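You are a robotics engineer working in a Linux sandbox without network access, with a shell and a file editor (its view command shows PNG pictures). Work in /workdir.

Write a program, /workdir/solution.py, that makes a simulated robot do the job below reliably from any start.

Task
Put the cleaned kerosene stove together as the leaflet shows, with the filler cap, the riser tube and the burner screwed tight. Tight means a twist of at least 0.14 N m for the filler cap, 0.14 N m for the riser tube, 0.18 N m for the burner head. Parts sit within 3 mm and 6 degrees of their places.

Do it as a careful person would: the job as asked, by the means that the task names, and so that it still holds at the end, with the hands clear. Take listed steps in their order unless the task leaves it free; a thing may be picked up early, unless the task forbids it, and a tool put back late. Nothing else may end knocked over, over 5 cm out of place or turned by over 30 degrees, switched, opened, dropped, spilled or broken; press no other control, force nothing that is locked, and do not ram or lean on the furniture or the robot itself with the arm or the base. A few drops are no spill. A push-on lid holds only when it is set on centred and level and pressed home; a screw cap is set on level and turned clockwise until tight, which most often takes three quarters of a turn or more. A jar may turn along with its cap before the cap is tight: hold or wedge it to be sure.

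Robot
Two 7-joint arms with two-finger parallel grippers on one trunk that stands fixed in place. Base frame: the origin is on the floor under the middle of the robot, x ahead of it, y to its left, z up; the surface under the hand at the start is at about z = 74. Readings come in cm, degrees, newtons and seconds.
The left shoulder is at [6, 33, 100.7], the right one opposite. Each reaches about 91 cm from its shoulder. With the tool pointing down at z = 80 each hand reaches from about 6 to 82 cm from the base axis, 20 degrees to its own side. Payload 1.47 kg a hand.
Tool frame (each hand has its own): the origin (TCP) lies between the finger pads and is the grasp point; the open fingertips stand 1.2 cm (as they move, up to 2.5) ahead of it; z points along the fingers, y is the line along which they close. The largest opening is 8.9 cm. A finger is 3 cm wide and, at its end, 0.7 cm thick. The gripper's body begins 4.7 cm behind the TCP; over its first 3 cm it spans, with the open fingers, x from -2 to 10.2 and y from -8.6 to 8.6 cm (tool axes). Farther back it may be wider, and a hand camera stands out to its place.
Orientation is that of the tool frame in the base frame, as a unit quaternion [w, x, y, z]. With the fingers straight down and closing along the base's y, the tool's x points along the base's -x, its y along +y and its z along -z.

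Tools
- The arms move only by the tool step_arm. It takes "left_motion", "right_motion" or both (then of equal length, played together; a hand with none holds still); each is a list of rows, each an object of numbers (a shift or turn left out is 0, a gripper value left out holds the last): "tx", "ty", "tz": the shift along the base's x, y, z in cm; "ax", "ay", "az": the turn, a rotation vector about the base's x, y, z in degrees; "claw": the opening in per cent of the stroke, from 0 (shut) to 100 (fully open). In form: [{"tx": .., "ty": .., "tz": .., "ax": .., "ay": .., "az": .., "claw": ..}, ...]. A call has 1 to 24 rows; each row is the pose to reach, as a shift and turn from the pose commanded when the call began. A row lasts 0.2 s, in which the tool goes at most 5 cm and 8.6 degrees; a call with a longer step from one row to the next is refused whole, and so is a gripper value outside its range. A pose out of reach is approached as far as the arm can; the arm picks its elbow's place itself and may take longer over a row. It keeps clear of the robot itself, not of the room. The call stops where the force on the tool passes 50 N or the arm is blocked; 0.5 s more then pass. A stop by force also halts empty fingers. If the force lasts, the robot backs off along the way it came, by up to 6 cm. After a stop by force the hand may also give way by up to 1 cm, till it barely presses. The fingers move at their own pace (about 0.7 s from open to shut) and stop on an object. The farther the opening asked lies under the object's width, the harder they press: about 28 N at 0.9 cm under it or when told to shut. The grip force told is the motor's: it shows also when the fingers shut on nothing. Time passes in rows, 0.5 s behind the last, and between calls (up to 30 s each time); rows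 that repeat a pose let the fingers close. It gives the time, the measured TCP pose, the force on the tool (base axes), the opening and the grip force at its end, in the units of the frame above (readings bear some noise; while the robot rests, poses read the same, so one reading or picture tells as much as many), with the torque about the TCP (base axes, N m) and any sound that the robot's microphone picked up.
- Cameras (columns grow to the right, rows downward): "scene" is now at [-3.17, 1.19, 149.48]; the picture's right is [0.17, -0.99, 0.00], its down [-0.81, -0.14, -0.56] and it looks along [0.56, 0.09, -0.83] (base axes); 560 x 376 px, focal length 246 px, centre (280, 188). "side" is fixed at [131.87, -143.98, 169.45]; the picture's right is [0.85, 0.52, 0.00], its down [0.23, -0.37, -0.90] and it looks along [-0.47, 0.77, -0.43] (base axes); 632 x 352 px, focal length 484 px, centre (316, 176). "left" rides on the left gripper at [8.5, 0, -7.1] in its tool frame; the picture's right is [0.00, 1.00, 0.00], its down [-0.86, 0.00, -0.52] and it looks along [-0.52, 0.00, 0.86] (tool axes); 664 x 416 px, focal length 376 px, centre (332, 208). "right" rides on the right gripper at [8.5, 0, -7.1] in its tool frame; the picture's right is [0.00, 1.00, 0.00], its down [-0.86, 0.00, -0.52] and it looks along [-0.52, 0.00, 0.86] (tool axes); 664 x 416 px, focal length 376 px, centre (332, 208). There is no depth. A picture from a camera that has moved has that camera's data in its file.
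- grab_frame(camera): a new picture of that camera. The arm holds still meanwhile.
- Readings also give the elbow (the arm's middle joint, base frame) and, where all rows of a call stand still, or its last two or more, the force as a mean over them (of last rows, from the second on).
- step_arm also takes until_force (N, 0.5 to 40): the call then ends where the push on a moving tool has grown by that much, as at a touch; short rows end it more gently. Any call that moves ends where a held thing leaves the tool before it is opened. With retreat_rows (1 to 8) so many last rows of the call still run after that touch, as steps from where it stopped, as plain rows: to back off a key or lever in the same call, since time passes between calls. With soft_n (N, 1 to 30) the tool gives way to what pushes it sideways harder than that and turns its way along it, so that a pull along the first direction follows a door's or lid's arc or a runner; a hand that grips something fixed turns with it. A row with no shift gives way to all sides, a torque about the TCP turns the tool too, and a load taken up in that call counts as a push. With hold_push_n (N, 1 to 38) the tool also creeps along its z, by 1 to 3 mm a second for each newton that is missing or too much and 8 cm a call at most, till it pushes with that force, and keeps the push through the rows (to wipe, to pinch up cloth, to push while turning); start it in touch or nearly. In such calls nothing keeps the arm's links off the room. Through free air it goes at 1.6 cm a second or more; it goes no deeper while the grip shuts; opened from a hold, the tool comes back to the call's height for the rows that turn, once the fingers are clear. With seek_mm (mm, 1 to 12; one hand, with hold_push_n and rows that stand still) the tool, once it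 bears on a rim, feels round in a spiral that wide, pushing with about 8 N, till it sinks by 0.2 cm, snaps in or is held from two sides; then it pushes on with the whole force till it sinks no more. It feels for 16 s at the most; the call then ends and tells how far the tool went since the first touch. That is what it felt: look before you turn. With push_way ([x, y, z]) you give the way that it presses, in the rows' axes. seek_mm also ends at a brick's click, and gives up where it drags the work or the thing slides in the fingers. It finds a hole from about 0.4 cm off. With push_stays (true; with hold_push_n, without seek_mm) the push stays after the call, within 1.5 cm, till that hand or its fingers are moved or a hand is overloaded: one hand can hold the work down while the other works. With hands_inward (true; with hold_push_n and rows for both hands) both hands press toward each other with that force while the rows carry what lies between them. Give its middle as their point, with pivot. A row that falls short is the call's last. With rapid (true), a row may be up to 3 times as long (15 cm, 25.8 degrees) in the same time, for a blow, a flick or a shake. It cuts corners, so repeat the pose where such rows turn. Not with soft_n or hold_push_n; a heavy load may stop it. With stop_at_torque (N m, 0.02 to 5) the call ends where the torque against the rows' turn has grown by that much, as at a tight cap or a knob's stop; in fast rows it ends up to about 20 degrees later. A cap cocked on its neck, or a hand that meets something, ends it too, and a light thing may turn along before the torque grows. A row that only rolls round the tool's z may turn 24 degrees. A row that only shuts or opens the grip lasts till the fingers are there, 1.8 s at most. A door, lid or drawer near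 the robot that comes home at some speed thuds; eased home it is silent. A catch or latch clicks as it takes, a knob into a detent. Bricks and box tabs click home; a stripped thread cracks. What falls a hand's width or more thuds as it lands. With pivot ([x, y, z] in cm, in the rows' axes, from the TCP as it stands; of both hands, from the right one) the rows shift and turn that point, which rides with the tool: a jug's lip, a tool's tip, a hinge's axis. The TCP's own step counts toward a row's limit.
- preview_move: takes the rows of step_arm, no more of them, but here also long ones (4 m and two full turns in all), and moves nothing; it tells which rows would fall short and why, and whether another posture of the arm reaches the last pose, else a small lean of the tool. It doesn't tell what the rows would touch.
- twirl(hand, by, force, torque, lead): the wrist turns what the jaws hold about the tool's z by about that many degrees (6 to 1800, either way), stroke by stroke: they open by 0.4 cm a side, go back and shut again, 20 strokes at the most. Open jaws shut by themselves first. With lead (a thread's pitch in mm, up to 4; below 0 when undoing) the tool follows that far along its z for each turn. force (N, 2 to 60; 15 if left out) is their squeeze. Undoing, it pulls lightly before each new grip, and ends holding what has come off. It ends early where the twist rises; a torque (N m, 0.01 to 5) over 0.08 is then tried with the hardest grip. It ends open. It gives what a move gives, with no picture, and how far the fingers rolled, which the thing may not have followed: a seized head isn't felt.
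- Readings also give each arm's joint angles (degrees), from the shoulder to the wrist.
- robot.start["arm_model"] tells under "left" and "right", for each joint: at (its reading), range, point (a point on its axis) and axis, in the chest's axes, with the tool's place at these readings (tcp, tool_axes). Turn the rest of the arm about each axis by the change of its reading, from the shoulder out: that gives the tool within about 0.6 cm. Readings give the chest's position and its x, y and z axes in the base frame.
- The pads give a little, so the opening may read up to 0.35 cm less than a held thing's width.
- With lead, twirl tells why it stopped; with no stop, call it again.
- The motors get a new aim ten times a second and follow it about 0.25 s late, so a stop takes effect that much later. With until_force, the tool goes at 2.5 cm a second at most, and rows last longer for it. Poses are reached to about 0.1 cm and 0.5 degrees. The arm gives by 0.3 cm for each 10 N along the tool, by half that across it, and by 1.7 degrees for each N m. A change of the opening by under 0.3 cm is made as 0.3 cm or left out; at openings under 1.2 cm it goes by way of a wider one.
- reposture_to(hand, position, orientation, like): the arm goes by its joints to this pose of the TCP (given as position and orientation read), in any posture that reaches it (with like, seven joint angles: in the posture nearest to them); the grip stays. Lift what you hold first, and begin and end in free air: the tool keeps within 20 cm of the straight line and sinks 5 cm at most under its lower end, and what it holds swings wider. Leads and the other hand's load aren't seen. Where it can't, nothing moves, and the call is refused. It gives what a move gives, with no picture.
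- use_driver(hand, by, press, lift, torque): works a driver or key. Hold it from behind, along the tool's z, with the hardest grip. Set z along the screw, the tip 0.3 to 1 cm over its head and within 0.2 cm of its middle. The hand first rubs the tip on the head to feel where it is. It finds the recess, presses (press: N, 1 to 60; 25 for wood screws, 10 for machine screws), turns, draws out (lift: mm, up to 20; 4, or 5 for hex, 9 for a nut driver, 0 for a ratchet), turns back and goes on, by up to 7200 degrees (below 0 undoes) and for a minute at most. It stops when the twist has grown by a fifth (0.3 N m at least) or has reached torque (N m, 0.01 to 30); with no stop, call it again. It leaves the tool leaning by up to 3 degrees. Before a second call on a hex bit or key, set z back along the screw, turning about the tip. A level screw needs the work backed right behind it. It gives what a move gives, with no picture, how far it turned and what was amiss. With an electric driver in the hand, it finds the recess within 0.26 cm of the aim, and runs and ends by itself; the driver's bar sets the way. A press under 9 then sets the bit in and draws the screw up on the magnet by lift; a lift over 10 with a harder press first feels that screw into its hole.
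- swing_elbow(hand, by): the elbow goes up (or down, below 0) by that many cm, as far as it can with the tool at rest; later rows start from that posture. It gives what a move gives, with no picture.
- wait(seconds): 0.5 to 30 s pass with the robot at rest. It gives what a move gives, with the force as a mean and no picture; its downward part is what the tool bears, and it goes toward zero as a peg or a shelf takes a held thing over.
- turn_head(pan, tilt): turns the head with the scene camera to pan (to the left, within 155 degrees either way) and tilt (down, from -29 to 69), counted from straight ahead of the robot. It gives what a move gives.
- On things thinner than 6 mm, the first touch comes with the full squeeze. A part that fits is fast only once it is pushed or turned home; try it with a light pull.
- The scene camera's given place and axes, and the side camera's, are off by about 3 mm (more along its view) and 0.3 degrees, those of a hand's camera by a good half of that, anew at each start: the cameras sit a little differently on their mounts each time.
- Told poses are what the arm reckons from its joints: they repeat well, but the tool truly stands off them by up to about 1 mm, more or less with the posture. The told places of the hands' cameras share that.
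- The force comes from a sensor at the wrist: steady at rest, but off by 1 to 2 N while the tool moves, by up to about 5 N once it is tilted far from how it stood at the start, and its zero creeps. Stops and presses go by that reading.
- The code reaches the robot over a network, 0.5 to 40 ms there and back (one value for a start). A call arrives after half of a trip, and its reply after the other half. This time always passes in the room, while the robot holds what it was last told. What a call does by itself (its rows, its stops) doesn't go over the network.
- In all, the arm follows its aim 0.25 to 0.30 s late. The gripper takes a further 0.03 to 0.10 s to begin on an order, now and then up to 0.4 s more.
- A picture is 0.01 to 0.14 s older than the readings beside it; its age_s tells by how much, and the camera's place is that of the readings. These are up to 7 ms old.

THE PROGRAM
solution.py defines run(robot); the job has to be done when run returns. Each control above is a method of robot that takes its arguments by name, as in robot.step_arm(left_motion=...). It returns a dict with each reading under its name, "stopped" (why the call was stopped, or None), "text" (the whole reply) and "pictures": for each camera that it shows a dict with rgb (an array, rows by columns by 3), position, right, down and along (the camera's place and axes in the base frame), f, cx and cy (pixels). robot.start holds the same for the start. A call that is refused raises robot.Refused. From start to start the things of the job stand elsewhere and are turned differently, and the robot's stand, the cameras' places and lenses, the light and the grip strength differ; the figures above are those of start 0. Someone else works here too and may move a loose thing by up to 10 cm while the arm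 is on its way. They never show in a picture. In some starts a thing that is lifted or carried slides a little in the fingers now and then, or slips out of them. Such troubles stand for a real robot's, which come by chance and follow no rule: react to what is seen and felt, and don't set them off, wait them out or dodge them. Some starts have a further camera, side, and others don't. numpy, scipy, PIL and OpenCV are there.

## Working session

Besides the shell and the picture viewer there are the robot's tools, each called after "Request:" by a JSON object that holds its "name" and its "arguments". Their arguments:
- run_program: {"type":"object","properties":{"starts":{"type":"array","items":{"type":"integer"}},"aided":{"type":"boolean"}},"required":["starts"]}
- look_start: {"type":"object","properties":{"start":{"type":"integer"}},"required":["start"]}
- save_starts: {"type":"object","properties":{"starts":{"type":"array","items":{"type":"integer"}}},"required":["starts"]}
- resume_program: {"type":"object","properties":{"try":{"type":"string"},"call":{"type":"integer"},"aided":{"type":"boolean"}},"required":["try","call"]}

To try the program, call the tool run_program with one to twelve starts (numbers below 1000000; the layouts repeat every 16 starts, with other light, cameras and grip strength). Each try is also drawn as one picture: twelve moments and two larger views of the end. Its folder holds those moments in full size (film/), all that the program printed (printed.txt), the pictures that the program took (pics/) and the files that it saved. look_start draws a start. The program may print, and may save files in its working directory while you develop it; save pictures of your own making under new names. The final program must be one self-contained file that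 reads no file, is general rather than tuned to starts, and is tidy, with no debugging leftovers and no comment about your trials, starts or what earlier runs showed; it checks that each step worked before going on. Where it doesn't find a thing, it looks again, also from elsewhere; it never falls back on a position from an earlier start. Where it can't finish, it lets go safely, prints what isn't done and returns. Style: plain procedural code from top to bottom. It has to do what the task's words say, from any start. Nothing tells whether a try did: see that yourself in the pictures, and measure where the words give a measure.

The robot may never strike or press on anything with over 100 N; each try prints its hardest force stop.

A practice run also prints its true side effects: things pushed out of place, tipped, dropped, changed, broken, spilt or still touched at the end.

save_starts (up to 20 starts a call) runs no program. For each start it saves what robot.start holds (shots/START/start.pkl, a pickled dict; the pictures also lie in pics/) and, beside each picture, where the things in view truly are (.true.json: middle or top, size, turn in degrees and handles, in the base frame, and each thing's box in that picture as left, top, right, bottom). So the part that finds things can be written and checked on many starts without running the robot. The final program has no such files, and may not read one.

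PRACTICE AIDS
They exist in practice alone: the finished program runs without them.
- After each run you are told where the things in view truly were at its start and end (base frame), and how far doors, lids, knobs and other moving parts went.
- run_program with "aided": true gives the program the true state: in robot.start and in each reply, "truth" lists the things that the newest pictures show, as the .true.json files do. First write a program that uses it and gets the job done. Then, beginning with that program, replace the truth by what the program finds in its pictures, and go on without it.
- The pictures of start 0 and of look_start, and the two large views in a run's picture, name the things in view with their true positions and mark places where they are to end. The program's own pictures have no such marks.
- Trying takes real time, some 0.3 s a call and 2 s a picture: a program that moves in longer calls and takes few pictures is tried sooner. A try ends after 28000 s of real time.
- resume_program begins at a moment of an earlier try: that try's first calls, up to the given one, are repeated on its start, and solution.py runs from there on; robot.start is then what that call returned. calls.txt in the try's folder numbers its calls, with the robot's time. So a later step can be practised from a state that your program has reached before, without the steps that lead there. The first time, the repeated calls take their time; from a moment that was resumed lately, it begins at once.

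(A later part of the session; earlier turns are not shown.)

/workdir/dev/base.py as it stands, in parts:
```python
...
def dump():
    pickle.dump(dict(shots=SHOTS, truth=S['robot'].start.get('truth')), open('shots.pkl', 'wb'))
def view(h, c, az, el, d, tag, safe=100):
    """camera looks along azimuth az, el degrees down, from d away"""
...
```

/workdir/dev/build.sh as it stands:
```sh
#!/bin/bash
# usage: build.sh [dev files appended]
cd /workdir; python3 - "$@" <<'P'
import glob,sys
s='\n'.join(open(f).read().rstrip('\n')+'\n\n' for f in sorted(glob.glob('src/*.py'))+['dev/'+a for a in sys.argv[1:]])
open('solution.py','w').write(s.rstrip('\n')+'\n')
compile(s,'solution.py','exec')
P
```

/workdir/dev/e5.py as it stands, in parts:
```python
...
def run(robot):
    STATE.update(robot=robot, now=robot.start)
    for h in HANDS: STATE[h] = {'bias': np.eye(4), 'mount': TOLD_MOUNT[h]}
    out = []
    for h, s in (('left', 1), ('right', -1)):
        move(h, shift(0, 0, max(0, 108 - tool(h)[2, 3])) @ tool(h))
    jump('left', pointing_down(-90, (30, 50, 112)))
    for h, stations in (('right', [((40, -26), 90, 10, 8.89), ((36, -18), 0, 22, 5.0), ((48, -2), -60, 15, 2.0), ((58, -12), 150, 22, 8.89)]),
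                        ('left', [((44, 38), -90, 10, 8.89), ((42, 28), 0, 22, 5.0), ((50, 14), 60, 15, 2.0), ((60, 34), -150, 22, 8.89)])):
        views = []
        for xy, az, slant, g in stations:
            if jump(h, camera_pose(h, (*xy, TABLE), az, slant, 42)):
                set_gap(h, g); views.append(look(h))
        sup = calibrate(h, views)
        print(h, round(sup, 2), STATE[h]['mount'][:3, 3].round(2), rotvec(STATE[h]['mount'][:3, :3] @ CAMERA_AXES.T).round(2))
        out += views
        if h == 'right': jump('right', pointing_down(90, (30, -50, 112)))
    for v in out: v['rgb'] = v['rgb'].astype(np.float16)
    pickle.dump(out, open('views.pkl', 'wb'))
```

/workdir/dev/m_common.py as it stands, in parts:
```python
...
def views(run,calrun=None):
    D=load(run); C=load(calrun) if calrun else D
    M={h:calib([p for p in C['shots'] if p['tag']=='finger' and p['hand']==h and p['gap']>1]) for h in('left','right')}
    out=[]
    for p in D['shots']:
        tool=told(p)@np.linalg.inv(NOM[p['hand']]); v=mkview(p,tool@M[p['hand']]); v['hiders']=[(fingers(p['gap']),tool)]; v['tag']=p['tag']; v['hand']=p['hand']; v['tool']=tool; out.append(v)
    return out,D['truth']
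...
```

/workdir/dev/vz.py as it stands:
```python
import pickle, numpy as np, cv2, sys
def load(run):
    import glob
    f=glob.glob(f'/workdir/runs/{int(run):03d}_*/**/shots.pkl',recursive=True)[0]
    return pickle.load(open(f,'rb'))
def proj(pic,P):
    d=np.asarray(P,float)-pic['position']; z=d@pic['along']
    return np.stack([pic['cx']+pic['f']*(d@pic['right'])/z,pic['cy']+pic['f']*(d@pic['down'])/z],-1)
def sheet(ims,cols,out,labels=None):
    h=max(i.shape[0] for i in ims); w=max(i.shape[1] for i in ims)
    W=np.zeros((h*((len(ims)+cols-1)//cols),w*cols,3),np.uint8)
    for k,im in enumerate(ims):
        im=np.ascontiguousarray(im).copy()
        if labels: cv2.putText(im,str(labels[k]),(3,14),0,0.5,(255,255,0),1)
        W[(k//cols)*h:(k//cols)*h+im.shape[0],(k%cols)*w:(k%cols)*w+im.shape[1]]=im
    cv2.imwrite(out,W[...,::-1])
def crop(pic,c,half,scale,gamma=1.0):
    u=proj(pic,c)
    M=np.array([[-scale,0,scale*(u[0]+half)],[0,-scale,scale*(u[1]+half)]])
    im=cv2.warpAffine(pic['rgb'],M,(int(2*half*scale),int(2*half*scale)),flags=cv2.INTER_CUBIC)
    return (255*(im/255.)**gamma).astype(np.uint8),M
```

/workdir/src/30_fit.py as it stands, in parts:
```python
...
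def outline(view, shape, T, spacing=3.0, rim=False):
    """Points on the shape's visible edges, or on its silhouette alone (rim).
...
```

View /workdir/tmp/a.png

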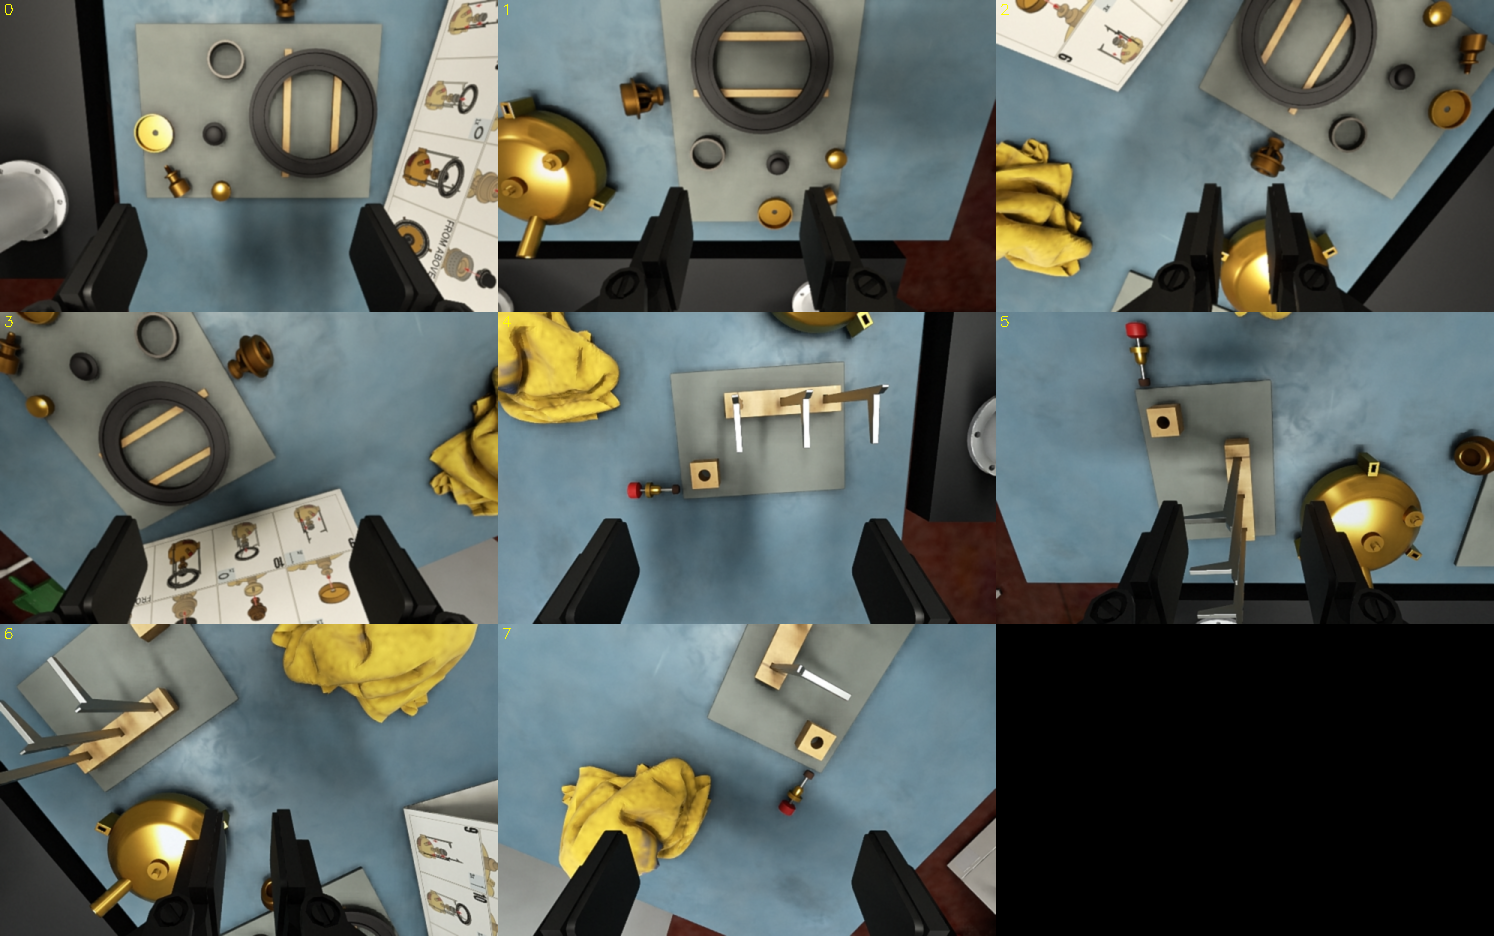

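```bash
cd /workdir && cat tmp/lst.py; python3 - <<'E'
import json,glob
f=sorted(glob.glob('shots/11/**/*.true.json',recursive=True)); print(f)
d=json.load(open(f[-2]))
for t in (d if isinstance(d,list) else d.get('things',d)): print(json.dumps(t)[:420])
E
```

```text
import json,pickle,glob,sys
rows={}
for s in sorted(int(x.split('/')[1]) for x in glob.glob('shots/*')):
    th={}
    for f in sorted(glob.glob(f'shots/{s}/pics/*.true.json')):
        for t in json.load(open(f))['things']:
            th[(t['name'],tuple(t['centre']))]=t
    d=pickle.load(open(f'shots/{s}/start.pkl','rb'))
    p=d['pictures']
    print('==',s,d['left_position'],d['right_position'],d.get('head pan, tilt'),d['chest position'],p['scene']['position'],p['scene']['f'],p['left']['f'],p['left']['rgb'].shape,p['scene']['rgb'].shape,d['left_joint angles'],d['right_joint angles'])
    for k,t in sorted(th.items()):
        rows.setdefault(t['name'],[]).append((s,t['centre'],t.get('size'),t.get('yaw'),t.get('tilt'),t.get('foot_top_z')))
for n,r in rows.items():
    if n in('stove leg',): r=r[1::3]
    print(n, r[0][2])
    for x in r: print('   ',x[0],x[1],x[3],x[4],x[5], '' if x[2]==r[0][2] else x[2])
['shots/11/pics/000_left.true.json', 'shots/11/pics/000_right.true.json', 'shots/11/pics/000_scene.true.json', 'shots/11/pics/000_side.true.json']
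{"name": "stove tank", "centre": [34.9, 11.3, 79.4], "size": [18.2, 20.2, 10.8], "yaw": -89.0, "tilt": 0, "foot_top_z": [74.0, 84.8], "box": [220, 170, 270, 217]}
{"name": "spirit cup", "centre": [26.6, -22.5, 75.4], "size": [5.4, 5.4, 1.2], "yaw": -13.0, "tilt": 0, "foot_top_z": [74.8, 76.0], "box": [328, 206, 343, 220]}
{"name": "flame ring", "centre": [37.0, -12.5, 75.7], "size": [5.0, 5.0, 1.8], "yaw": -90.0, "tilt": 0, "foot_top_z": [74.8, 76.6], "box": [299, 183, 312, 196]}
{"name": "flame cap", "centre": [35.2, -22.6, 75.9], "size": [3.4, 3.4, 2.3], "yaw": -49.0, "tilt": 0, "foot_top_z": [74.8, 77.1], "box": [327, 189, 336, 196]}
{"name": "pump plunger", "centre": [57.6, 41.0, 75.1], "size": [2.4, 2.4, 7.3], "yaw": -80.0, "tilt": 89, "foot_top_z": [73.7, 76.6], "box": [178, 147, 185, 162]}
{"name": "stove leg", "centre": [33.8, 30.2, 84.3], "size": [4.5, 0.5, 19.1], "yaw": -86.0, "tilt": 1, "foot_top_z": [74.7, 93.9], "box": [171, 174, 202, 199]}
{"name": "stove leg", "centre": [39.3, 30.6, 84.3], "size": [4.5, 0.5, 19.1], "yaw": -86.0, "tilt": 1, "foot_top_z": [74.7, 93.9], "box": [173, 160, 203, 187]}
{"name": "stove leg", "centre": [44.8, 30.9, 84.3], "size": [4.5, 0.5, 19.1], "yaw": -86.0, "tilt": 1, "foot_top_z": [74.7, 93.9], "box": [175, 147, 204, 175]}
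{"name": "pan ring", "centre": [49.0, -20.0, 76.1], "size": [17.8, 17.8, 1.0], "yaw": -90.0, "tilt": 0, "foot_top_z": [75.6, 76.6], "box": [299, 147, 342, 182]}
{"name": "filler cap", "centre": [36.0, -31.1, 75.6], "size": [3.0, 3.0, 1.6], "yaw": 150.0, "tilt": 0, "foot_top_z": [74.8, 76.4], "box": [348, 186, 356, 194]}
{"name": "riser tube", "centre": [29.3, -29.2, 76.1], "size": [2.8, 2.8, 4.7], "yaw": 29.0, "tilt": 90, "foot_top_z": [74.2, 78.1], "box": [346, 199, 359, 209]}
{"name": "burner head", "centre": [45.0, -4.3, 76.1], "size": [5.4, 5.4, 4.9], "yaw": -132.0, "tilt": 64, "foot_top_z": [71.9, 80.3], "box": [277, 166, 291, 179]}
{"name": "burner parts board", "centre": [41.5, -20.0, 74.8], "size": [25.0, 34.0, 1.6], "yaw": -90.0, "tilt": 0, "foot_top_z": [74.0, 75.6], "box": [289, 148, 362, 221]}
{"name": "leg rack", "centre": [42.2, 32.8, 75.9], "size": [18.0, 24.0, 3.8], "yaw": -86.0, "tilt": 0, "foot_top_z": [74.0, 77.8], "box": [168, 159, 218, 214]}
```

```bash
cd /workdir && python3 - <<'E'
s=open('dev/e5.py').read()
s=s.replace("[((40, -26), 90, 10, 8.89), ((36, -18), 0, 22, 5.0), ((48, -2), -60, 15, 2.0), ((58, -12), 150, 22, 8.89)]","[((44, -33), 90, 12, 8.89), ((34, -18), 0, 22, 6.5), ((44, 2), -80, 15, 4.0), ((55, -14), 140, 22, 8.89)]")
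s=s.replace("[((44, 38), -90, 10, 8.89), ((42, 28), 0, 22, 5.0), ((50, 14), 60, 15, 2.0), ((60, 34), -150, 22, 8.89)]","[((48, 42), -90, 12, 8.89), ((36, 26), 0, 22, 6.5), ((46, 8), 80, 15, 4.0), ((57, 30), -140, 22, 8.89)]")
s=s.replace("az, slant, 42)","az, slant, 45)")
s=s.replace("    pickle.dump(out, open('views.pkl', 'wb'))","    pickle.dump((out, robot.start.get('truth')), open('views.pkl', 'wb'))")
s=s.replace("        print(h, round","        if sup < .7: print(h, round")
open('dev/e5.py','w').write(s)
E
dev/build.sh e5.py
```

```text
(no output)
```

Request:
{"name": "run_program", "arguments": {"starts": [1,3,4,5,6,7,8,9,12,13,14,15]}}

```text
start 1: the program ran to its end; ended at 45 s after 28 calls; force stops 0; side effects: none; picture: runs/010_start1/film.png
truly, at the start (base frame, cm): stove tank middle [43.2, 1.7, 79.4], turned 2.0 degrees; spirit cup middle [34.4, -26.3, 75.4], turned -64.0 degrees; flame ring middle [42.0, -17.5, 75.7], turned -90.0 degrees; flame cap middle [41.0, -26.0, 75.9], turned -90.0 degrees; pump plunger middle [32.7, 32.9, 77.6], turned -111.0 degrees; stove leg middle [44.6, 23.9, 84.3], turned -76.0 degrees; stove leg middle [50.0, 25.2, 84.3], turned -76.0 degrees; stove leg middle [55.3, 26.5, 84.3], turned -76.0 degrees; pan ring middle [54.0, -25.0, 76.1], turned -90.0 degrees; filler cap middle [41.0, -34.0, 75.6], turned -90.0 degrees; riser tube middle [34.2, -42.7, 75.2], turned 67.0 degrees; burner head middle [33.4, -14.2, 77.2], turned 45.0 degrees; leg rack middle [52.4, 27.9, 75.9], turned -76.0 degrees; burner parts board middle [46.5, -25.0, 74.8], turned -90.0 degrees; yellow school t-shirt middle [77.9, 17.0, 77.5], its own corners (two of the hem, then the upper outer ends) [[69.8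, 17.5, 74.2], [77.4, 19.3, 74.1], [79.5, 7.2, 74.1], [71.8, 24.3, 74.3]], the middle of its top edge [87.1, 11.7, 74.2], 17% lying open; stove leaflet middle [79.2, -32.1, 87.3], turned -102.0 degrees
truly, at the end (base frame, cm): stove tank middle [43.2, 1.7, 79.4], turned 2.0 degrees; spirit cup middle [34.4, -26.3, 75.4], turned -64.0 degrees; flame ring middle [42.0, -17.5, 75.7], turned -90.0 degrees; flame cap middle [41.0, -26.0, 75.9], turned -90.0 degrees; pump plunger middle [32.7, 32.9, 77.6], turned -111.0 degrees; stove leg middle [44.6, 23.9, 84.3], turned -76.0 degrees; stove leg middle [50.0, 25.2, 84.3], turned -76.0 degrees; stove leg middle [55.3, 26.5, 84.3], turned -76.0 degrees; pan ring middle [54.0, -25.0, 76.1], turned -90.0 degrees; filler cap middle [41.0, -34.0, 75.6], turned -90.0 degrees; riser tube middle [34.2, -42.7, 75.2], turned 67.0 degrees; burner head middle [33.4, -14.2, 77.2], turned 45.0 degrees; leg rack middle [52.4, 27.9, 75.9], turned -76.0 degrees; yellow school t-shirt middle [77.9, 17.0, 77.5], its own corners (two of the hem, then the upper outer ends) [[69.8, 17.5, 74.2], [77.4, 19.3, 74.1], [79.5, 7.2, 74.1], [71.8, 24.3, 74.3]], the middle of its top edge [87.1, 11.7, 74.2], 17% lying open

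start 3: the program ran to its end; ended at 44 s after 28 calls; force stops 0; side effects: none; picture: runs/010_start3/film.png
truly, at the start (base frame, cm): stove tank middle [51.4, 10.1, 79.4], turned -176.0 degrees; spirit cup middle [37.4, -24.3, 75.4], turned -162.0 degrees; flame ring middle [48.0, -6.4, 75.5], turned -100.0 degrees; flame cap middle [43.9, -21.1, 75.9], turned -88.0 degrees; pump plunger middle [40.8, 36.2, 78.4], turned 58.0 degrees; stove leg middle [43.9, 29.8, 84.3], turned -85.0 degrees; stove leg middle [49.4, 30.3, 84.3], turned -85.0 degrees; stove leg middle [54.9, 30.8, 84.3], turned -85.0 degrees; pan ring middle [56.8, -19.7, 76.1], turned -88.0 degrees; filler cap middle [44.1, -29.1, 75.6], turned -88.0 degrees; riser tube middle [39.1, -37.0, 75.4], turned 95.0 degrees; burner head middle [39.9, -8.6, 77.2], turned 164.0 degrees; leg rack middle [52.2, 32.6, 75.9], turned -85.0 degrees; burner parts board middle [49.3, -19.9, 74.8], turned -88.0 degrees
truly, at the end (base frame, cm): stove tank middle [51.4, 10.1, 79.4], turned -176.0 degrees; spirit cup middle [37.4, -24.3, 75.4], turned -162.0 degrees; flame ring middle [48.0, -6.4, 75.5], turned -100.0 degrees; flame cap middle [43.9, -21.1, 75.9], turned -88.0 degrees; pump plunger middle [40.8, 36.2, 78.4], turned 58.0 degrees; stove leg middle [43.9, 29.8, 84.3], turned -85.0 degrees; stove leg middle [49.4, 30.3, 84.3], turned -85.0 degrees; stove leg middle [54.9, 30.8, 84.3], turned -85.0 degrees; pan ring middle [56.8, -19.7, 76.1], turned -88.0 degrees; filler cap middle [44.1, -29.1, 75.6], turned -88.0 degrees; riser tube middle [39.1, -37.0, 75.4], turned 95.0 degrees; burner head middle [39.9, -8.6, 77.2], turned 164.0 degrees; leg rack middle [52.2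, 32.6, 75.9], turned -85.0 degrees; yellow school t-shirt middle [82.9, 22.0, 77.5], its own corners (two of the hem, then the upper outer ends) [[74.8, 22.5, 74.2], [82.4, 24.3, 74.1], [84.5, 12.2, 74.1], [76.8, 29.3, 74.3]], the middle of its top edge [92.1, 16.7, 74.2], 17% lying open

start 4: the program ran to its end; ended at 46 s after 28 calls; force stops 0; side effects: none; picture: runs/010_start4/film.png
truly, at the start (base frame, cm): stove tank middle [44.4, 15.1, 79.4], turned -94.0 degrees; spirit cup middle [27.5, -13.6, 75.4], turned -91.0 degrees; flame ring middle [36.1, -6.3, 75.7], turned -91.0 degrees; flame cap middle [33.4, -13.8, 75.9], turned -84.0 degrees; pump plunger middle [41.3, 46.7, 77.6], turned 177.0 degrees; stove leg middle [34.4, 34.9, 84.3], turned -90.0 degrees; stove leg middle [39.9, 34.8, 84.3], turned -90.0 degrees; stove leg middle [45.3, 34.8, 84.3], turned -90.0 degrees; pan ring middle [48.0, -14.0, 76.1], turned -91.0 degrees; filler cap middle [34.8, -22.7, 75.6], turned -91.0 degrees; riser tube middle [27.6, -20.6, 76.1], turned -174.0 degrees; burner head middle [29.0, -2.4, 77.2], turned -15.0 degrees; burner parts board middle [40.5, -13.8, 74.8], turned -91.0 degrees; stove leaflet middle [72.4, -11.2, 87.3], turned -96.0 degrees; leg rack middle [42.9, 36.8, 75.9], turned -90.0 degrees; yellow school t-shirt middle [72.9, 27.0, 77.5], its own corners (two of the hem, then the upper outer ends) [[64.8, 27.5, 74.2], [72.4, 29.3, 74.1], [74.5, 17.2, 74.1], [66.8, 34.3, 74.3]], the middle of its top edge [82.1, 21.7, 74.2], 17% lying open
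truly, at the end (base frame, cm): stove tank middle [44.4, 15.1, 79.4], turned -94.0 degrees; spirit cup middle [27.5, -13.6, 75.4], turned -91.0 degrees; flame ring middle [36.1, -6.3, 75.7], turned -91.0 degrees; flame cap middle [33.4, -13.8, 75.9], turned -84.0 degrees; pump plunger middle [41.3, 46.7, 77.6], turned 177.0 degrees; stove leg middle [34.4, 34.9, 84.3], turned -90.0 degrees; stove leg middle [39.9, 34.8, 84.3], turned -90.0 degrees; stove leg middle [45.3, 34.8, 84.3], turned -90.0 degrees; pan ring middle [48.0, -14.0, 76.1], turned -91.0 degrees; filler cap middle [34.8, -22.7, 75.6], turned -91.0 degrees; riser tube middle [27.6, -20.6, 76.1], turned -174.0 degrees; burner head middle [29.0, -2.4, 77.2], turned -15.0 degrees; leg rack middle [42.9, 36.8, 75.9], turned -90.0 degrees; yellow school t-shirt middle [72.9, 27.0, 77.5], its own corners (two of the hem, then the upper outer ends) [[64.8, 27.5, 74.2], [72.4, 29.3, 74.1], [74.5, 17.2, 74.1], [66.8, 34.3, 74.3]], the middle of its top edge [82.1, 21.7, 74.2], 17% lying open

start 5: the program ran to its end; ended at 45 s after 28 calls; force stops 0; side effects: none; picture: runs/010_start5/film.png
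truly, at the start (base frame, cm): stove tank middle [51.7, 13.3, 79.4], turned -64.0 degrees; spirit cup middle [41.7, -13.7, 75.4], turned -136.0 degrees; flame ring middle [52.0, -7.5, 75.7], turned -90.0 degrees; flame cap middle [51.0, -16.0, 75.9], turned -90.0 degrees; pump plunger middle [70.2, 38.4, 77.6], turned 160.0 degrees; stove leg middle [47.1, 35.4, 84.3], turned -90.0 degrees; stove leg middle [52.6, 35.4, 84.3], turned -90.0 degrees; stove leg middle [58.1, 35.4, 84.3], turned -90.0 degrees; pan ring middle [64.0, -15.0, 76.1], turned -90.0 degrees; filler cap middle [51.0, -24.0, 75.6], turned -90.0 degrees; riser tube middle [40.9, -22.5, 76.1], turned -127.0 degrees; burner head middle [40.7, -4.7, 77.2], turned -32.0 degrees; leg rack middle [55.6, 37.4, 75.9], turned -90.0 degrees; burner parts board middle [56.5, -15.0, 74.8], turned -90.0 degrees
truly, at the end (base frame, cm): stove tank middle [51.7, 13.3, 79.4], turned -64.0 degrees; spirit cup middle [41.7, -13.7, 75.4], turned -136.0 degrees; flame ring middle [52.0, -7.5, 75.7], turned -90.0 degrees; flame cap middle [51.0, -16.0, 75.9], turned -90.0 degrees; pump plunger middle [70.2, 38.4, 77.6], turned 160.0 degrees; stove leg middle [47.1, 35.4, 84.3], turned -90.0 degrees; stove leg middle [52.6, 35.4, 84.3], turned -90.0 degrees; stove leg middle [58.1, 35.4, 84.3], turned -90.0 degrees; pan ring middle [64.0, -15.0, 76.1], turned -90.0 degrees; filler cap middle [51.0, -24.0, 75.6], turned -90.0 degrees; riser tube middle [40.9, -22.5, 76.1], turned -127.0 degrees; burner head middle [40.7, -4.7, 77.2], turned -32.0 degrees; leg rack middle [55.6, 37.4, 75.9], turned -90.0 degrees

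start 6: the program ran to its end; ended at 45 s after 28 calls; force stops 0; side effects: none; picture: runs/010_start6/film.png
truly, at the start (base frame, cm): stove tank middle [53.1, 14.4, 79.4], turned -79.0 degrees; spirit cup middle [37.9, -16.3, 75.4], turned -91.0 degrees; flame ring middle [55.8, -3.3, 75.5], turned 168.0 degrees; flame cap middle [45.4, -17.5, 75.9], turned -91.0 degrees; pump plunger middle [58.1, 41.0, 78.4], turned 169.0 degrees; stove leg middle [48.9, 34.4, 84.3], turned -85.0 degrees; stove leg middle [54.4, 34.9, 84.3], turned -85.0 degrees; stove leg middle [59.9, 35.3, 84.3], turned -85.0 degrees; pan ring middle [58.4, -16.8, 76.1], turned -91.0 degrees; filler cap middle [45.2, -25.5, 75.6], turned -91.0 degrees; riser tube middle [39.2, -22.7, 76.1], turned 105.0 degrees; burner head middle [36.7, -3.9, 77.2], turned -136.0 degrees; leg rack middle [57.2, 37.1, 75.9], turned -85.0 degrees; burner parts board middle [50.9, -16.6, 74.8], turned -91.0 degrees
truly, at the end (base frame, cm): stove tank middle [53.1, 14.4, 79.4], turned -79.0 degrees; spirit cup middle [37.9, -16.3, 75.4], turned -91.0 degrees; flame ring middle [55.8, -3.3, 75.5], turned 168.0 degrees; flame cap middle [45.4, -17.5, 75.9], turned -91.0 degrees; pump plunger middle [58.1, 41.0, 78.4], turned 169.0 degrees; stove leg middle [48.9, 34.4, 84.3], turned -85.0 degrees; stove leg middle [54.4, 34.9, 84.3], turned -85.0 degrees; stove leg middle [59.9, 35.3, 84.3], turned -85.0 degrees; pan ring middle [58.4, -16.8, 76.1], turned -91.0 degrees; filler cap middle [45.2, -25.5, 75.6], turned -91.0 degrees; riser tube middle [39.2, -22.7, 76.1], turned 105.0 degrees; burner head middle [36.7, -3.9, 77.2], turned -136.0 degrees; leg rack middle [57.2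, 37.1, 75.9], turned -85.0 degrees; yellow school t-shirt middle [82.9, 27.0, 77.5], its own corners (two of the hem, then the upper outer ends) [[74.8, 27.5, 74.2], [82.4, 29.3, 74.1], [84.5, 17.2, 74.1], [76.8, 34.3, 74.3]], the middle of its top edge [92.1, 21.7, 74.2], 17% lying open

start 7: the program ran to its end; ended at 43 s after 28 calls; force stops 0; side effects: none; picture: runs/010_start7/film.png
truly, at the start (base frame, cm): stove tank middle [58.4, 12.7, 79.4], turned 13.0 degrees; spirit cup middle [43.5, -15.0, 75.4], turned -90.0 degrees; flame ring middle [52.0, -7.5, 75.7], turned -90.0 degrees; flame cap middle [50.9, -18.4, 75.9], turned -28.0 degrees; pump plunger middle [59.7, 42.4, 78.4], turned 118.0 degrees; stove leg middle [48.2, 35.6, 84.3], turned -91.0 degrees; stove leg middle [53.7, 35.5, 84.3], turned -91.0 degrees; stove leg middle [59.2, 35.5, 84.3], turned -91.0 degrees; pan ring middle [64.0, -15.0, 76.1], turned -90.0 degrees; filler cap middle [52.1, -25.7, 75.6], turned -5.0 degrees; riser tube middle [47.0, -26.2, 76.1], turned -24.0 degrees; burner head middle [43.5, -6.5, 77.2], turned -90.0 degrees; leg rack middle [56.7, 37.5, 75.9], turned -91.0 degrees; burner parts board middle [56.5, -15.0, 74.8], turned -90.0 degrees
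truly, at the end (base frame, cm): stove tank middle [58.4, 12.7, 79.4], turned 13.0 degrees; spirit cup middle [43.5, -15.0, 75.4], turned -90.0 degrees; flame ring middle [52.0, -7.5, 75.7], turned -90.0 degrees; flame cap middle [50.9, -18.4, 75.9], turned -28.0 degrees; pump plunger middle [59.7, 42.4, 78.4], turned 118.0 degrees; stove leg middle [48.2, 35.6, 84.3], turned -91.0 degrees; stove leg middle [53.7, 35.5, 84.3], turned -91.0 degrees; stove leg middle [59.2, 35.5, 84.3], turned -91.0 degrees; pan ring middle [64.0, -15.0, 76.1], turned -90.0 degrees; filler cap middle [52.1, -25.7, 75.6], turned -5.0 degrees; riser tube middle [47.0, -26.2, 76.1], turned -24.0 degrees; burner head middle [43.5, -6.5, 77.2], turned -90.0 degrees; leg rack middle [56.7, 37.5, 75.9], turned -91.0 degrees

start 8: the program ran to its end; ended at 44 s after 28 calls; force stops 0; side effects: none; picture: runs/010_start8/film.png
truly, at the start (base frame, cm): stove tank middle [47.5, 14.3, 79.4], turned -102.0 degrees; spirit cup middle [32.5, -16.0, 75.4], turned 77.0 degrees; flame ring middle [42.0, -7.5, 75.7], turned -90.0 degrees; flame cap middle [39.1, -17.5, 75.9], turned 88.0 degrees; pump plunger middle [57.4, 48.2, 77.6], turned -157.0 degrees; stove leg middle [40.1, 34.9, 84.3], turned -91.0 degrees; stove leg middle [45.6, 34.7, 84.3], turned -91.0 degrees; stove leg middle [51.1, 34.6, 84.3], turned -91.0 degrees; pan ring middle [54.0, -15.0, 76.1], turned -90.0 degrees; filler cap middle [40.2, -22.9, 75.6], turned -123.0 degrees; riser tube middle [33.5, -23.5, 77.1], turned -90.0 degrees; burner head middle [30.6, -6.6, 77.2], turned 73.0 degrees; leg rack middle [48.7, 36.7, 75.9], turned -91.0 degrees; burner parts board middle [46.5,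 -15.0, 74.8], turned -90.0 degrees; yellow school t-shirt middle [77.9, 27.0, 77.5], its own corners (two of the hem, then the upper outer ends) [[69.8, 27.5, 74.2], [77.4, 29.3, 74.1], [79.5, 17.2, 74.1], [71.8, 34.3, 74.3]], the middle of its top edge [87.1, 21.7, 74.2], 17% lying open
truly, at the end (base frame, cm): stove tank middle [47.5, 14.3, 79.4], turned -102.0 degrees; spirit cup middle [32.5, -16.0, 75.4], turned 77.0 degrees; flame ring middle [42.0, -7.5, 75.7], turned -90.0 degrees; flame cap middle [39.1, -17.5, 75.9], turned 88.0 degrees; pump plunger middle [57.4, 48.2, 77.6], turned -157.0 degrees; stove leg middle [40.1, 34.9, 84.3], turned -91.0 degrees; stove leg middle [45.6, 34.7, 84.3], turned -91.0 degrees; stove leg middle [51.1, 34.6, 84.3], turned -91.0 degrees; pan ring middle [54.0, -15.0, 76.1], turned -90.0 degrees; filler cap middle [40.2, -22.9, 75.6], turned -123.0 degrees; riser tube middle [33.5, -23.5, 77.1], turned -90.0 degrees; burner head middle [30.6, -6.6, 77.2], turned 73.0 degrees; leg rack middle [48.7, 36.7, 75.9], turned -91.0 degrees; yellow school t-shirt middle [77.9, 27.0, 77.5], its own corners (two of the hem, then the upper outer ends) [[69.8, 27.5, 74.2], [77.4, 29.3, 74.1], [79.5, 17.2, 74.1], [71.8, 34.3, 74.3]], the middle of its top edge [87.1, 21.7, 74.2], 17% lying open

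start 9: the program ran to its end; ended at 43 s after 28 calls; force stops 0; side effects: none; picture: runs/010_start9/film.png
truly, at the start (base frame, cm): stove tank middle [42.3, 12.6, 79.4], turned 177.0 degrees; spirit cup middle [27.6, -13.3, 75.4], turned -93.0 degrees; flame ring middle [35.2, -5.2, 75.7], turned 84.0 degrees; flame cap middle [31.3, -25.5, 75.9], turned 70.0 degrees; pump plunger middle [52.1, 48.1, 75.3], turned 179.0 degrees; stove leg middle [39.9, 34.1, 84.3], turned -89.0 degrees; stove leg middle [45.4, 34.3, 84.3], turned -89.0 degrees; stove leg middle [50.9, 34.4, 84.3], turned -89.0 degrees; pan ring middle [48.0, -14.5, 76.1], turned -93.0 degrees; filler cap middle [34.8, -19.9, 75.6], turned 126.0 degrees; riser tube middle [29.5, -19.7, 76.2], turned -83.0 degrees; burner head middle [26.1, -1.4, 77.2], turned -159.0 degrees; burner parts board middle [40.5, -14.0, 74.8], turned -93.0 degrees; leg rack middle [48.3, 36.4, 75.9], turned -89.0 degrees; stove leaflet middle [74.1, -19.4, 87.3], turned -102.0 degrees
truly, at the end (base frame, cm): stove tank middle [42.3, 12.6, 79.4], turned 177.0 degrees; spirit cup middle [27.6, -13.3, 75.4], turned -93.0 degrees; flame ring middle [35.2, -5.2, 75.7], turned 84.0 degrees; flame cap middle [31.3, -25.5, 75.9], turned 70.0 degrees; pump plunger middle [52.1, 48.1, 75.3], turned 179.0 degrees; stove leg middle [39.9, 34.1, 84.3], turned -89.0 degrees; stove leg middle [45.4, 34.3, 84.3], turned -89.0 degrees; stove leg middle [50.9, 34.4, 84.3], turned -89.0 degrees; pan ring middle [48.0, -14.5, 76.1], turned -93.0 degrees; filler cap middle [34.8, -19.9, 75.6], turned 126.0 degrees; riser tube middle [29.5, -19.7, 76.2], turned -83.0 degrees; burner head middle [26.1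, -1.4, 77.2], turned -159.0 degrees; leg rack middle [48.3, 36.4, 75.9], turned -89.0 degrees; yellow school t-shirt middle [72.9, 27.0, 77.5], its own corners (two of the hem, then the upper outer ends) [[64.8, 27.5, 74.2], [72.4, 29.3, 74.1], [74.5, 17.2, 74.1], [66.8, 34.3, 74.3]], the middle of its top edge [82.1, 21.7, 74.2], 17% lying open

start 12: the program ran to its end; ended at 44 s after 28 calls; force stops 0; side effects: none; picture: runs/010_start12/film.png
truly, at the start (base frame, cm): stove tank middle [44.9, 11.2, 79.4], turned -6.0 degrees; spirit cup middle [38.5, -15.0, 75.4], turned -90.0 degrees; flame ring middle [64.6, -1.3, 75.4], turned 172.0 degrees; flame cap middle [45.6, -15.0, 75.9], turned 154.0 degrees; pump plunger middle [64.4, 49.3, 77.6], turned -57.0 degrees; stove leg middle [44.6, 32.1, 84.3], turned -86.0 degrees; stove leg middle [50.1, 32.5, 84.3], turned -86.0 degrees; stove leg middle [55.5, 32.9, 84.3], turned -86.0 degrees; pan ring middle [59.0, -15.0, 76.1], turned -90.0 degrees; filler cap middle [46.0, -24.0, 75.6], turned -90.0 degrees; riser tube middle [38.5, -23.5, 77.1], turned -90.0 degrees; burner head middle [36.8, -6.9, 77.2], turned -109.0 degrees; leg rack middle [52.9, 34.8, 75.9], turned -86.0 degrees; burner parts board middle [51.5, -15.0, 74.8], turned -90.0 degrees
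truly, at the end (base frame, cm): stove tank middle [44.9, 11.2, 79.4], turned -6.0 degrees; spirit cup middle [38.5, -15.0, 75.4], turned -90.0 degrees; flame ring middle [64.6, -1.3, 75.4], turned 172.0 degrees; flame cap middle [45.6, -15.0, 75.9], turned 154.0 degrees; pump plunger middle [64.4, 49.3, 77.6], turned -57.0 degrees; stove leg middle [44.6, 32.1, 84.3], turned -86.0 degrees; stove leg middle [50.1, 32.5, 84.3], turned -86.0 degrees; stove leg middle [55.5, 32.9, 84.3], turned -86.0 degrees; pan ring middle [59.0, -15.0, 76.1], turned -90.0 degrees; filler cap middle [46.0, -24.0, 75.6], turned -90.0 degrees; riser tube middle [38.5, -23.5, 77.1], turned -90.0 degrees; burner head middle [36.8, -6.9, 77.2], turned -109.0 degrees; leg rack middle [52.9, 34.8, 75.9], turned -86.0 degrees; yellow school t-shirt middle [82.9, 27.0, 77.5], its own corners (two of the hem, then the upper outer ends) [[74.8, 27.5, 74.2], [82.4, 29.3, 74.1], [84.5, 17.2, 74.1], [76.8, 34.3, 74.3]], the middle of its top edge [92.1, 21.7, 74.2], 17% lying open

start 13: the program ran to its end; ended at 44 s after 28 calls; force stops 0; side effects: none; picture: runs/010_start13/film.png
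truly, at the start (base frame, cm): stove tank middle [45.1, 1.4, 79.4], turned -90.0 degrees; spirit cup middle [27.3, -24.1, 75.4], turned -91.0 degrees; flame ring middle [36.0, -16.8, 75.7], turned -91.0 degrees; flame cap middle [34.8, -25.2, 75.9], turned -91.0 degrees; pump plunger middle [36.9, 33.5, 78.4], turned 85.0 degrees; stove leg middle [30.9, 25.9, 84.3], turned -106.0 degrees; stove leg middle [36.2, 24.4, 84.3], turned -106.0 degrees; stove leg middle [41.4, 22.8, 84.3], turned -106.0 degrees; pan ring middle [47.8, -24.5, 76.1], turned -91.0 degrees; filler cap middle [33.4, -31.3, 75.6], turned -156.0 degrees; riser tube middle [27.2, -32.6, 77.1], turned -91.0 degrees; burner head middle [30.4, -3.6, 76.5], turned -106.0 degrees; burner parts board middle [40.3, -24.4, 74.8], turned -91.0 degrees; leg rack middle [39.6, 25.5, 75.9], turned -106.0 degrees; stove leaflet middle [73.0, -29.0, 87.3], turned -102.0 degrees
truly, at the end (base frame, cm): stove tank middle [45.1, 1.4, 79.4], turned -90.0 degrees; spirit cup middle [27.3, -24.1, 75.4], turned -91.0 degrees; flame ring middle [36.0, -16.8, 75.7], turned -91.0 degrees; flame cap middle [34.8, -25.2, 75.9], turned -91.0 degrees; pump plunger middle [36.9, 33.5, 78.4], turned 85.0 degrees; stove leg middle [30.9, 25.9, 84.3], turned -106.0 degrees; stove leg middle [36.2, 24.4, 84.3], turned -106.0 degrees; stove leg middle [41.4, 22.8, 84.3], turned -106.0 degrees; pan ring middle [47.8, -24.5, 76.1], turned -91.0 degrees; filler cap middle [33.4, -31.3, 75.6], turned -156.0 degrees; riser tube middle [27.2, -32.6, 77.1], turned -91.0 degrees; burner head middle [30.4, -3.6, 76.5], turned -106.0 degrees; leg rack middle [39.6, 25.5, 75.9], turned -106.0 degrees; yellow school t-shirt middle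 [72.9, 17.0, 77.5], its own corners (two of the hem, then the upper outer ends) [[64.8, 17.5, 74.2], [72.4, 19.3, 74.1], [74.5, 7.2, 74.1], [66.8, 24.3, 74.3]], the middle of its top edge [82.1, 11.7, 74.2], 17% lying open

start 14: the program ran to its end; ended at 43 s after 28 calls; force stops 0; side effects: none; picture: runs/010_start14/film.png
truly, at the start (base frame, cm): stove tank middle [35.6, 13.9, 79.4], turned 3.0 degrees; spirit cup middle [25.2, -15.2, 75.4], turned 155.0 degrees; flame ring middle [44.0, -1.5, 75.5], turned 2.0 degrees; flame cap middle [36.0, -16.0, 75.9], turned -90.0 degrees; pump plunger middle [40.0, 39.1, 78.4], turned -175.0 degrees; stove leg middle [37.9, 33.4, 84.3], turned -87.0 degrees; stove leg middle [43.4, 33.8, 84.3], turned -87.0 degrees; stove leg middle [48.9, 34.1, 84.3], turned -87.0 degrees; pan ring middle [49.0, -15.0, 76.1], turned -90.0 degrees; filler cap middle [34.3, -22.2, 75.6], turned 71.0 degrees; riser tube middle [30.4, -28.4, 75.6], turned -50.0 degrees; burner head middle [33.4, -2.8, 77.2], turned -127.0 degrees; burner parts board middle [41.5, -15.0, 74.8], turned -90.0 degrees; stove leaflet middle [73.5, -16.9, 87.3], turned -103.0 degrees; leg rack middle [46.3, 36.0, 75.9], turned -87.0 degrees
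truly, at the end (base frame, cm): stove tank middle [35.6, 13.9, 79.4], turned 3.0 degrees; spirit cup middle [25.2, -15.2, 75.4], turned 155.0 degrees; flame ring middle [44.0, -1.5, 75.5], turned 2.0 degrees; flame cap middle [36.0, -16.0, 75.9], turned -90.0 degrees; pump plunger middle [40.0, 39.1, 78.4], turned -175.0 degrees; stove leg middle [37.9, 33.4, 84.3], turned -87.0 degrees; stove leg middle [43.4, 33.8, 84.3], turned -87.0 degrees; stove leg middle [48.9, 34.1, 84.3], turned -87.0 degrees; pan ring middle [49.0, -15.0, 76.1], turned -90.0 degrees; filler cap middle [34.3, -22.2, 75.6], turned 71.0 degrees; riser tube middle [30.4, -28.4, 75.6], turned -50.0 degrees; burner head middle [33.4, -2.8, 77.2], turned -127.0 degrees; leg rack middle [46.3, 36.0, 75.9], turned -87.0 degrees; yellow school t-shirt middle [72.9, 27.0, 77.5], its own corners (two of the hem, then the upper outer ends) [[64.8, 27.5, 74.2], [72.4, 29.3, 74.1], [74.5, 17.2, 74.1], [66.8, 34.3, 74.3]], the middle of its top edge [82.1, 21.7, 74.2], 17% lying open

start 15: the program ran to its end; ended at 44 s after 28 calls; force stops 0; side effects: none; picture: runs/010_start15/film.png
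truly, at the start (base frame, cm): stove tank middle [50.4, 4.8, 79.4], turned 78.0 degrees; spirit cup middle [38.5, -25.0, 75.4], turned -90.0 degrees; flame ring middle [62.2, -11.5, 75.5], turned 12.0 degrees; flame cap middle [46.0, -26.0, 75.9], turned -90.0 degrees; pump plunger middle [61.0, 39.2, 77.6], turned -157.0 degrees; stove leg middle [45.3, 24.5, 84.3], turned -90.0 degrees; stove leg middle [50.8, 24.5, 84.3], turned -90.0 degrees; stove leg middle [56.3, 24.6, 84.3], turned -90.0 degrees; pan ring middle [59.0, -25.0, 76.1], turned -90.0 degrees; filler cap middle [44.4, -30.9, 75.6], turned -89.0 degrees; riser tube middle [41.1, -39.4, 75.3], turned -40.0 degrees; burner head middle [33.8, -10.2, 76.1], turned 128.0 degrees; burner parts board middle [51.5, -25.0, 74.8], turned -90.0 degrees; leg rack middle [53.8, 26.6, 75.9], turned -90.0 degrees; stove leaflet middle [83.2, -27.4, 87.3], turned -103.0 degrees
truly, at the end (base frame, cm): stove tank middle [50.4, 4.8, 79.4], turned 78.0 degrees; spirit cup middle [38.5, -25.0, 75.4], turned -90.0 degrees; flame ring middle [62.2, -11.5, 75.5], turned 12.0 degrees; flame cap middle [46.0, -26.0, 75.9], turned -90.0 degrees; pump plunger middle [61.0, 39.2, 77.6], turned -157.0 degrees; stove leg middle [45.3, 24.5, 84.3], turned -90.0 degrees; stove leg middle [50.8, 24.5, 84.3], turned -90.0 degrees; stove leg middle [56.3, 24.6, 84.3], turned -90.0 degrees; pan ring middle [59.0, -25.0, 76.1], turned -90.0 degrees; filler cap middle [44.4, -30.9, 75.6], turned -89.0 degrees; riser tube middle [41.1, -39.4, 75.3], turned -40.0 degrees; burner head middle [33.8, -10.2, 76.1], turned 128.0 degrees; leg rack middle [53.8, 26.6, 75.9], turned -90.0 degrees
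```

```bash
cd /workdir && cat > dev/data.py <<'E'
import sys; sys.path.insert(0,'/workdir/dev')
import numpy as np, cv2, pickle, glob, json, time
from vz import sheet
np.set_printoptions(precision=2,suppress=True,linewidth=170)
for f in sorted(glob.glob('/workdir/src/*.py')): exec(compile(open(f).read(),f,'exec'))
def survey_views(s):
    f=sorted(glob.glob(f'/workdir/runs/009_start{s}/views.pkl')+glob.glob(f'/workdir/runs/010_start{s}/views.pkl'))[0]
    V=pickle.load(open(f,'rb'))
    if isinstance(V,tuple): V=V[0]
    for v in V: v['rgb']=v['rgb'].astype(np.float32)
    return V
def true_things(s):
    th={}
    for f in sorted(glob.glob(f'/workdir/shots/{s%16}/pics/*.true.json')):
        for t in json.load(open(f))['things']: th[(t['name'],tuple(t['centre']))]=t
    return list(th.values())
def overlay(view,items,c=None,half=None,scale=3,gamma=0.7,spacing=3):
    pts=[outline(view,s,T,spacing) for s,T in items]
    allp=np.vstack([p[1] for p in pts]+[np.zeros((0,2))])
    if len(allp)==0: allp=np.array([[332,208.]])
    if c is None: c=(allp.min(0)+allp.max(0))/2
    if half is None: half=(allp.max(0)-allp.min(0))/2+10
    half=np.ones(2)*half
    if scale>20: scale=scale/(2*half.max())
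    M=np.array([[scale,0,scale*(half[0]-c[0])],[0,scale,scale*(half[1]-c[1])]])
    im=cv2.warpAffine(view['rgb'].astype(np.float32),M,(int(2*half[0]*scale),int(2*half[1]*scale)),flags=cv2.INTER_CUBIC)
    im=(255*(np.clip(im,0,255)/255.)**gamma).astype(np.uint8)
    for own,u,n,con in pts:
        for q,cc in zip(u@M[:,:2].T+M[:,2],con):
            cv2.circle(im,(int(q[0]*16),int(q[1]*16)),12,(0,255,0) if cc else (255,0,255),-1,cv2.LINE_AA,4)
    return im
E
python3 - <<'E'
exec(open('/workdir/dev/data.py').read())
ims=[]
for s in range(16):
    v=survey_views(s)[0]
    ims.append(np.clip(v['rgb'][0:270,110:510],0,255).astype(np.uint8))
sheet(ims,4,'tmp/a.png',list(range(16)))
E
```

```text
(no output)
```

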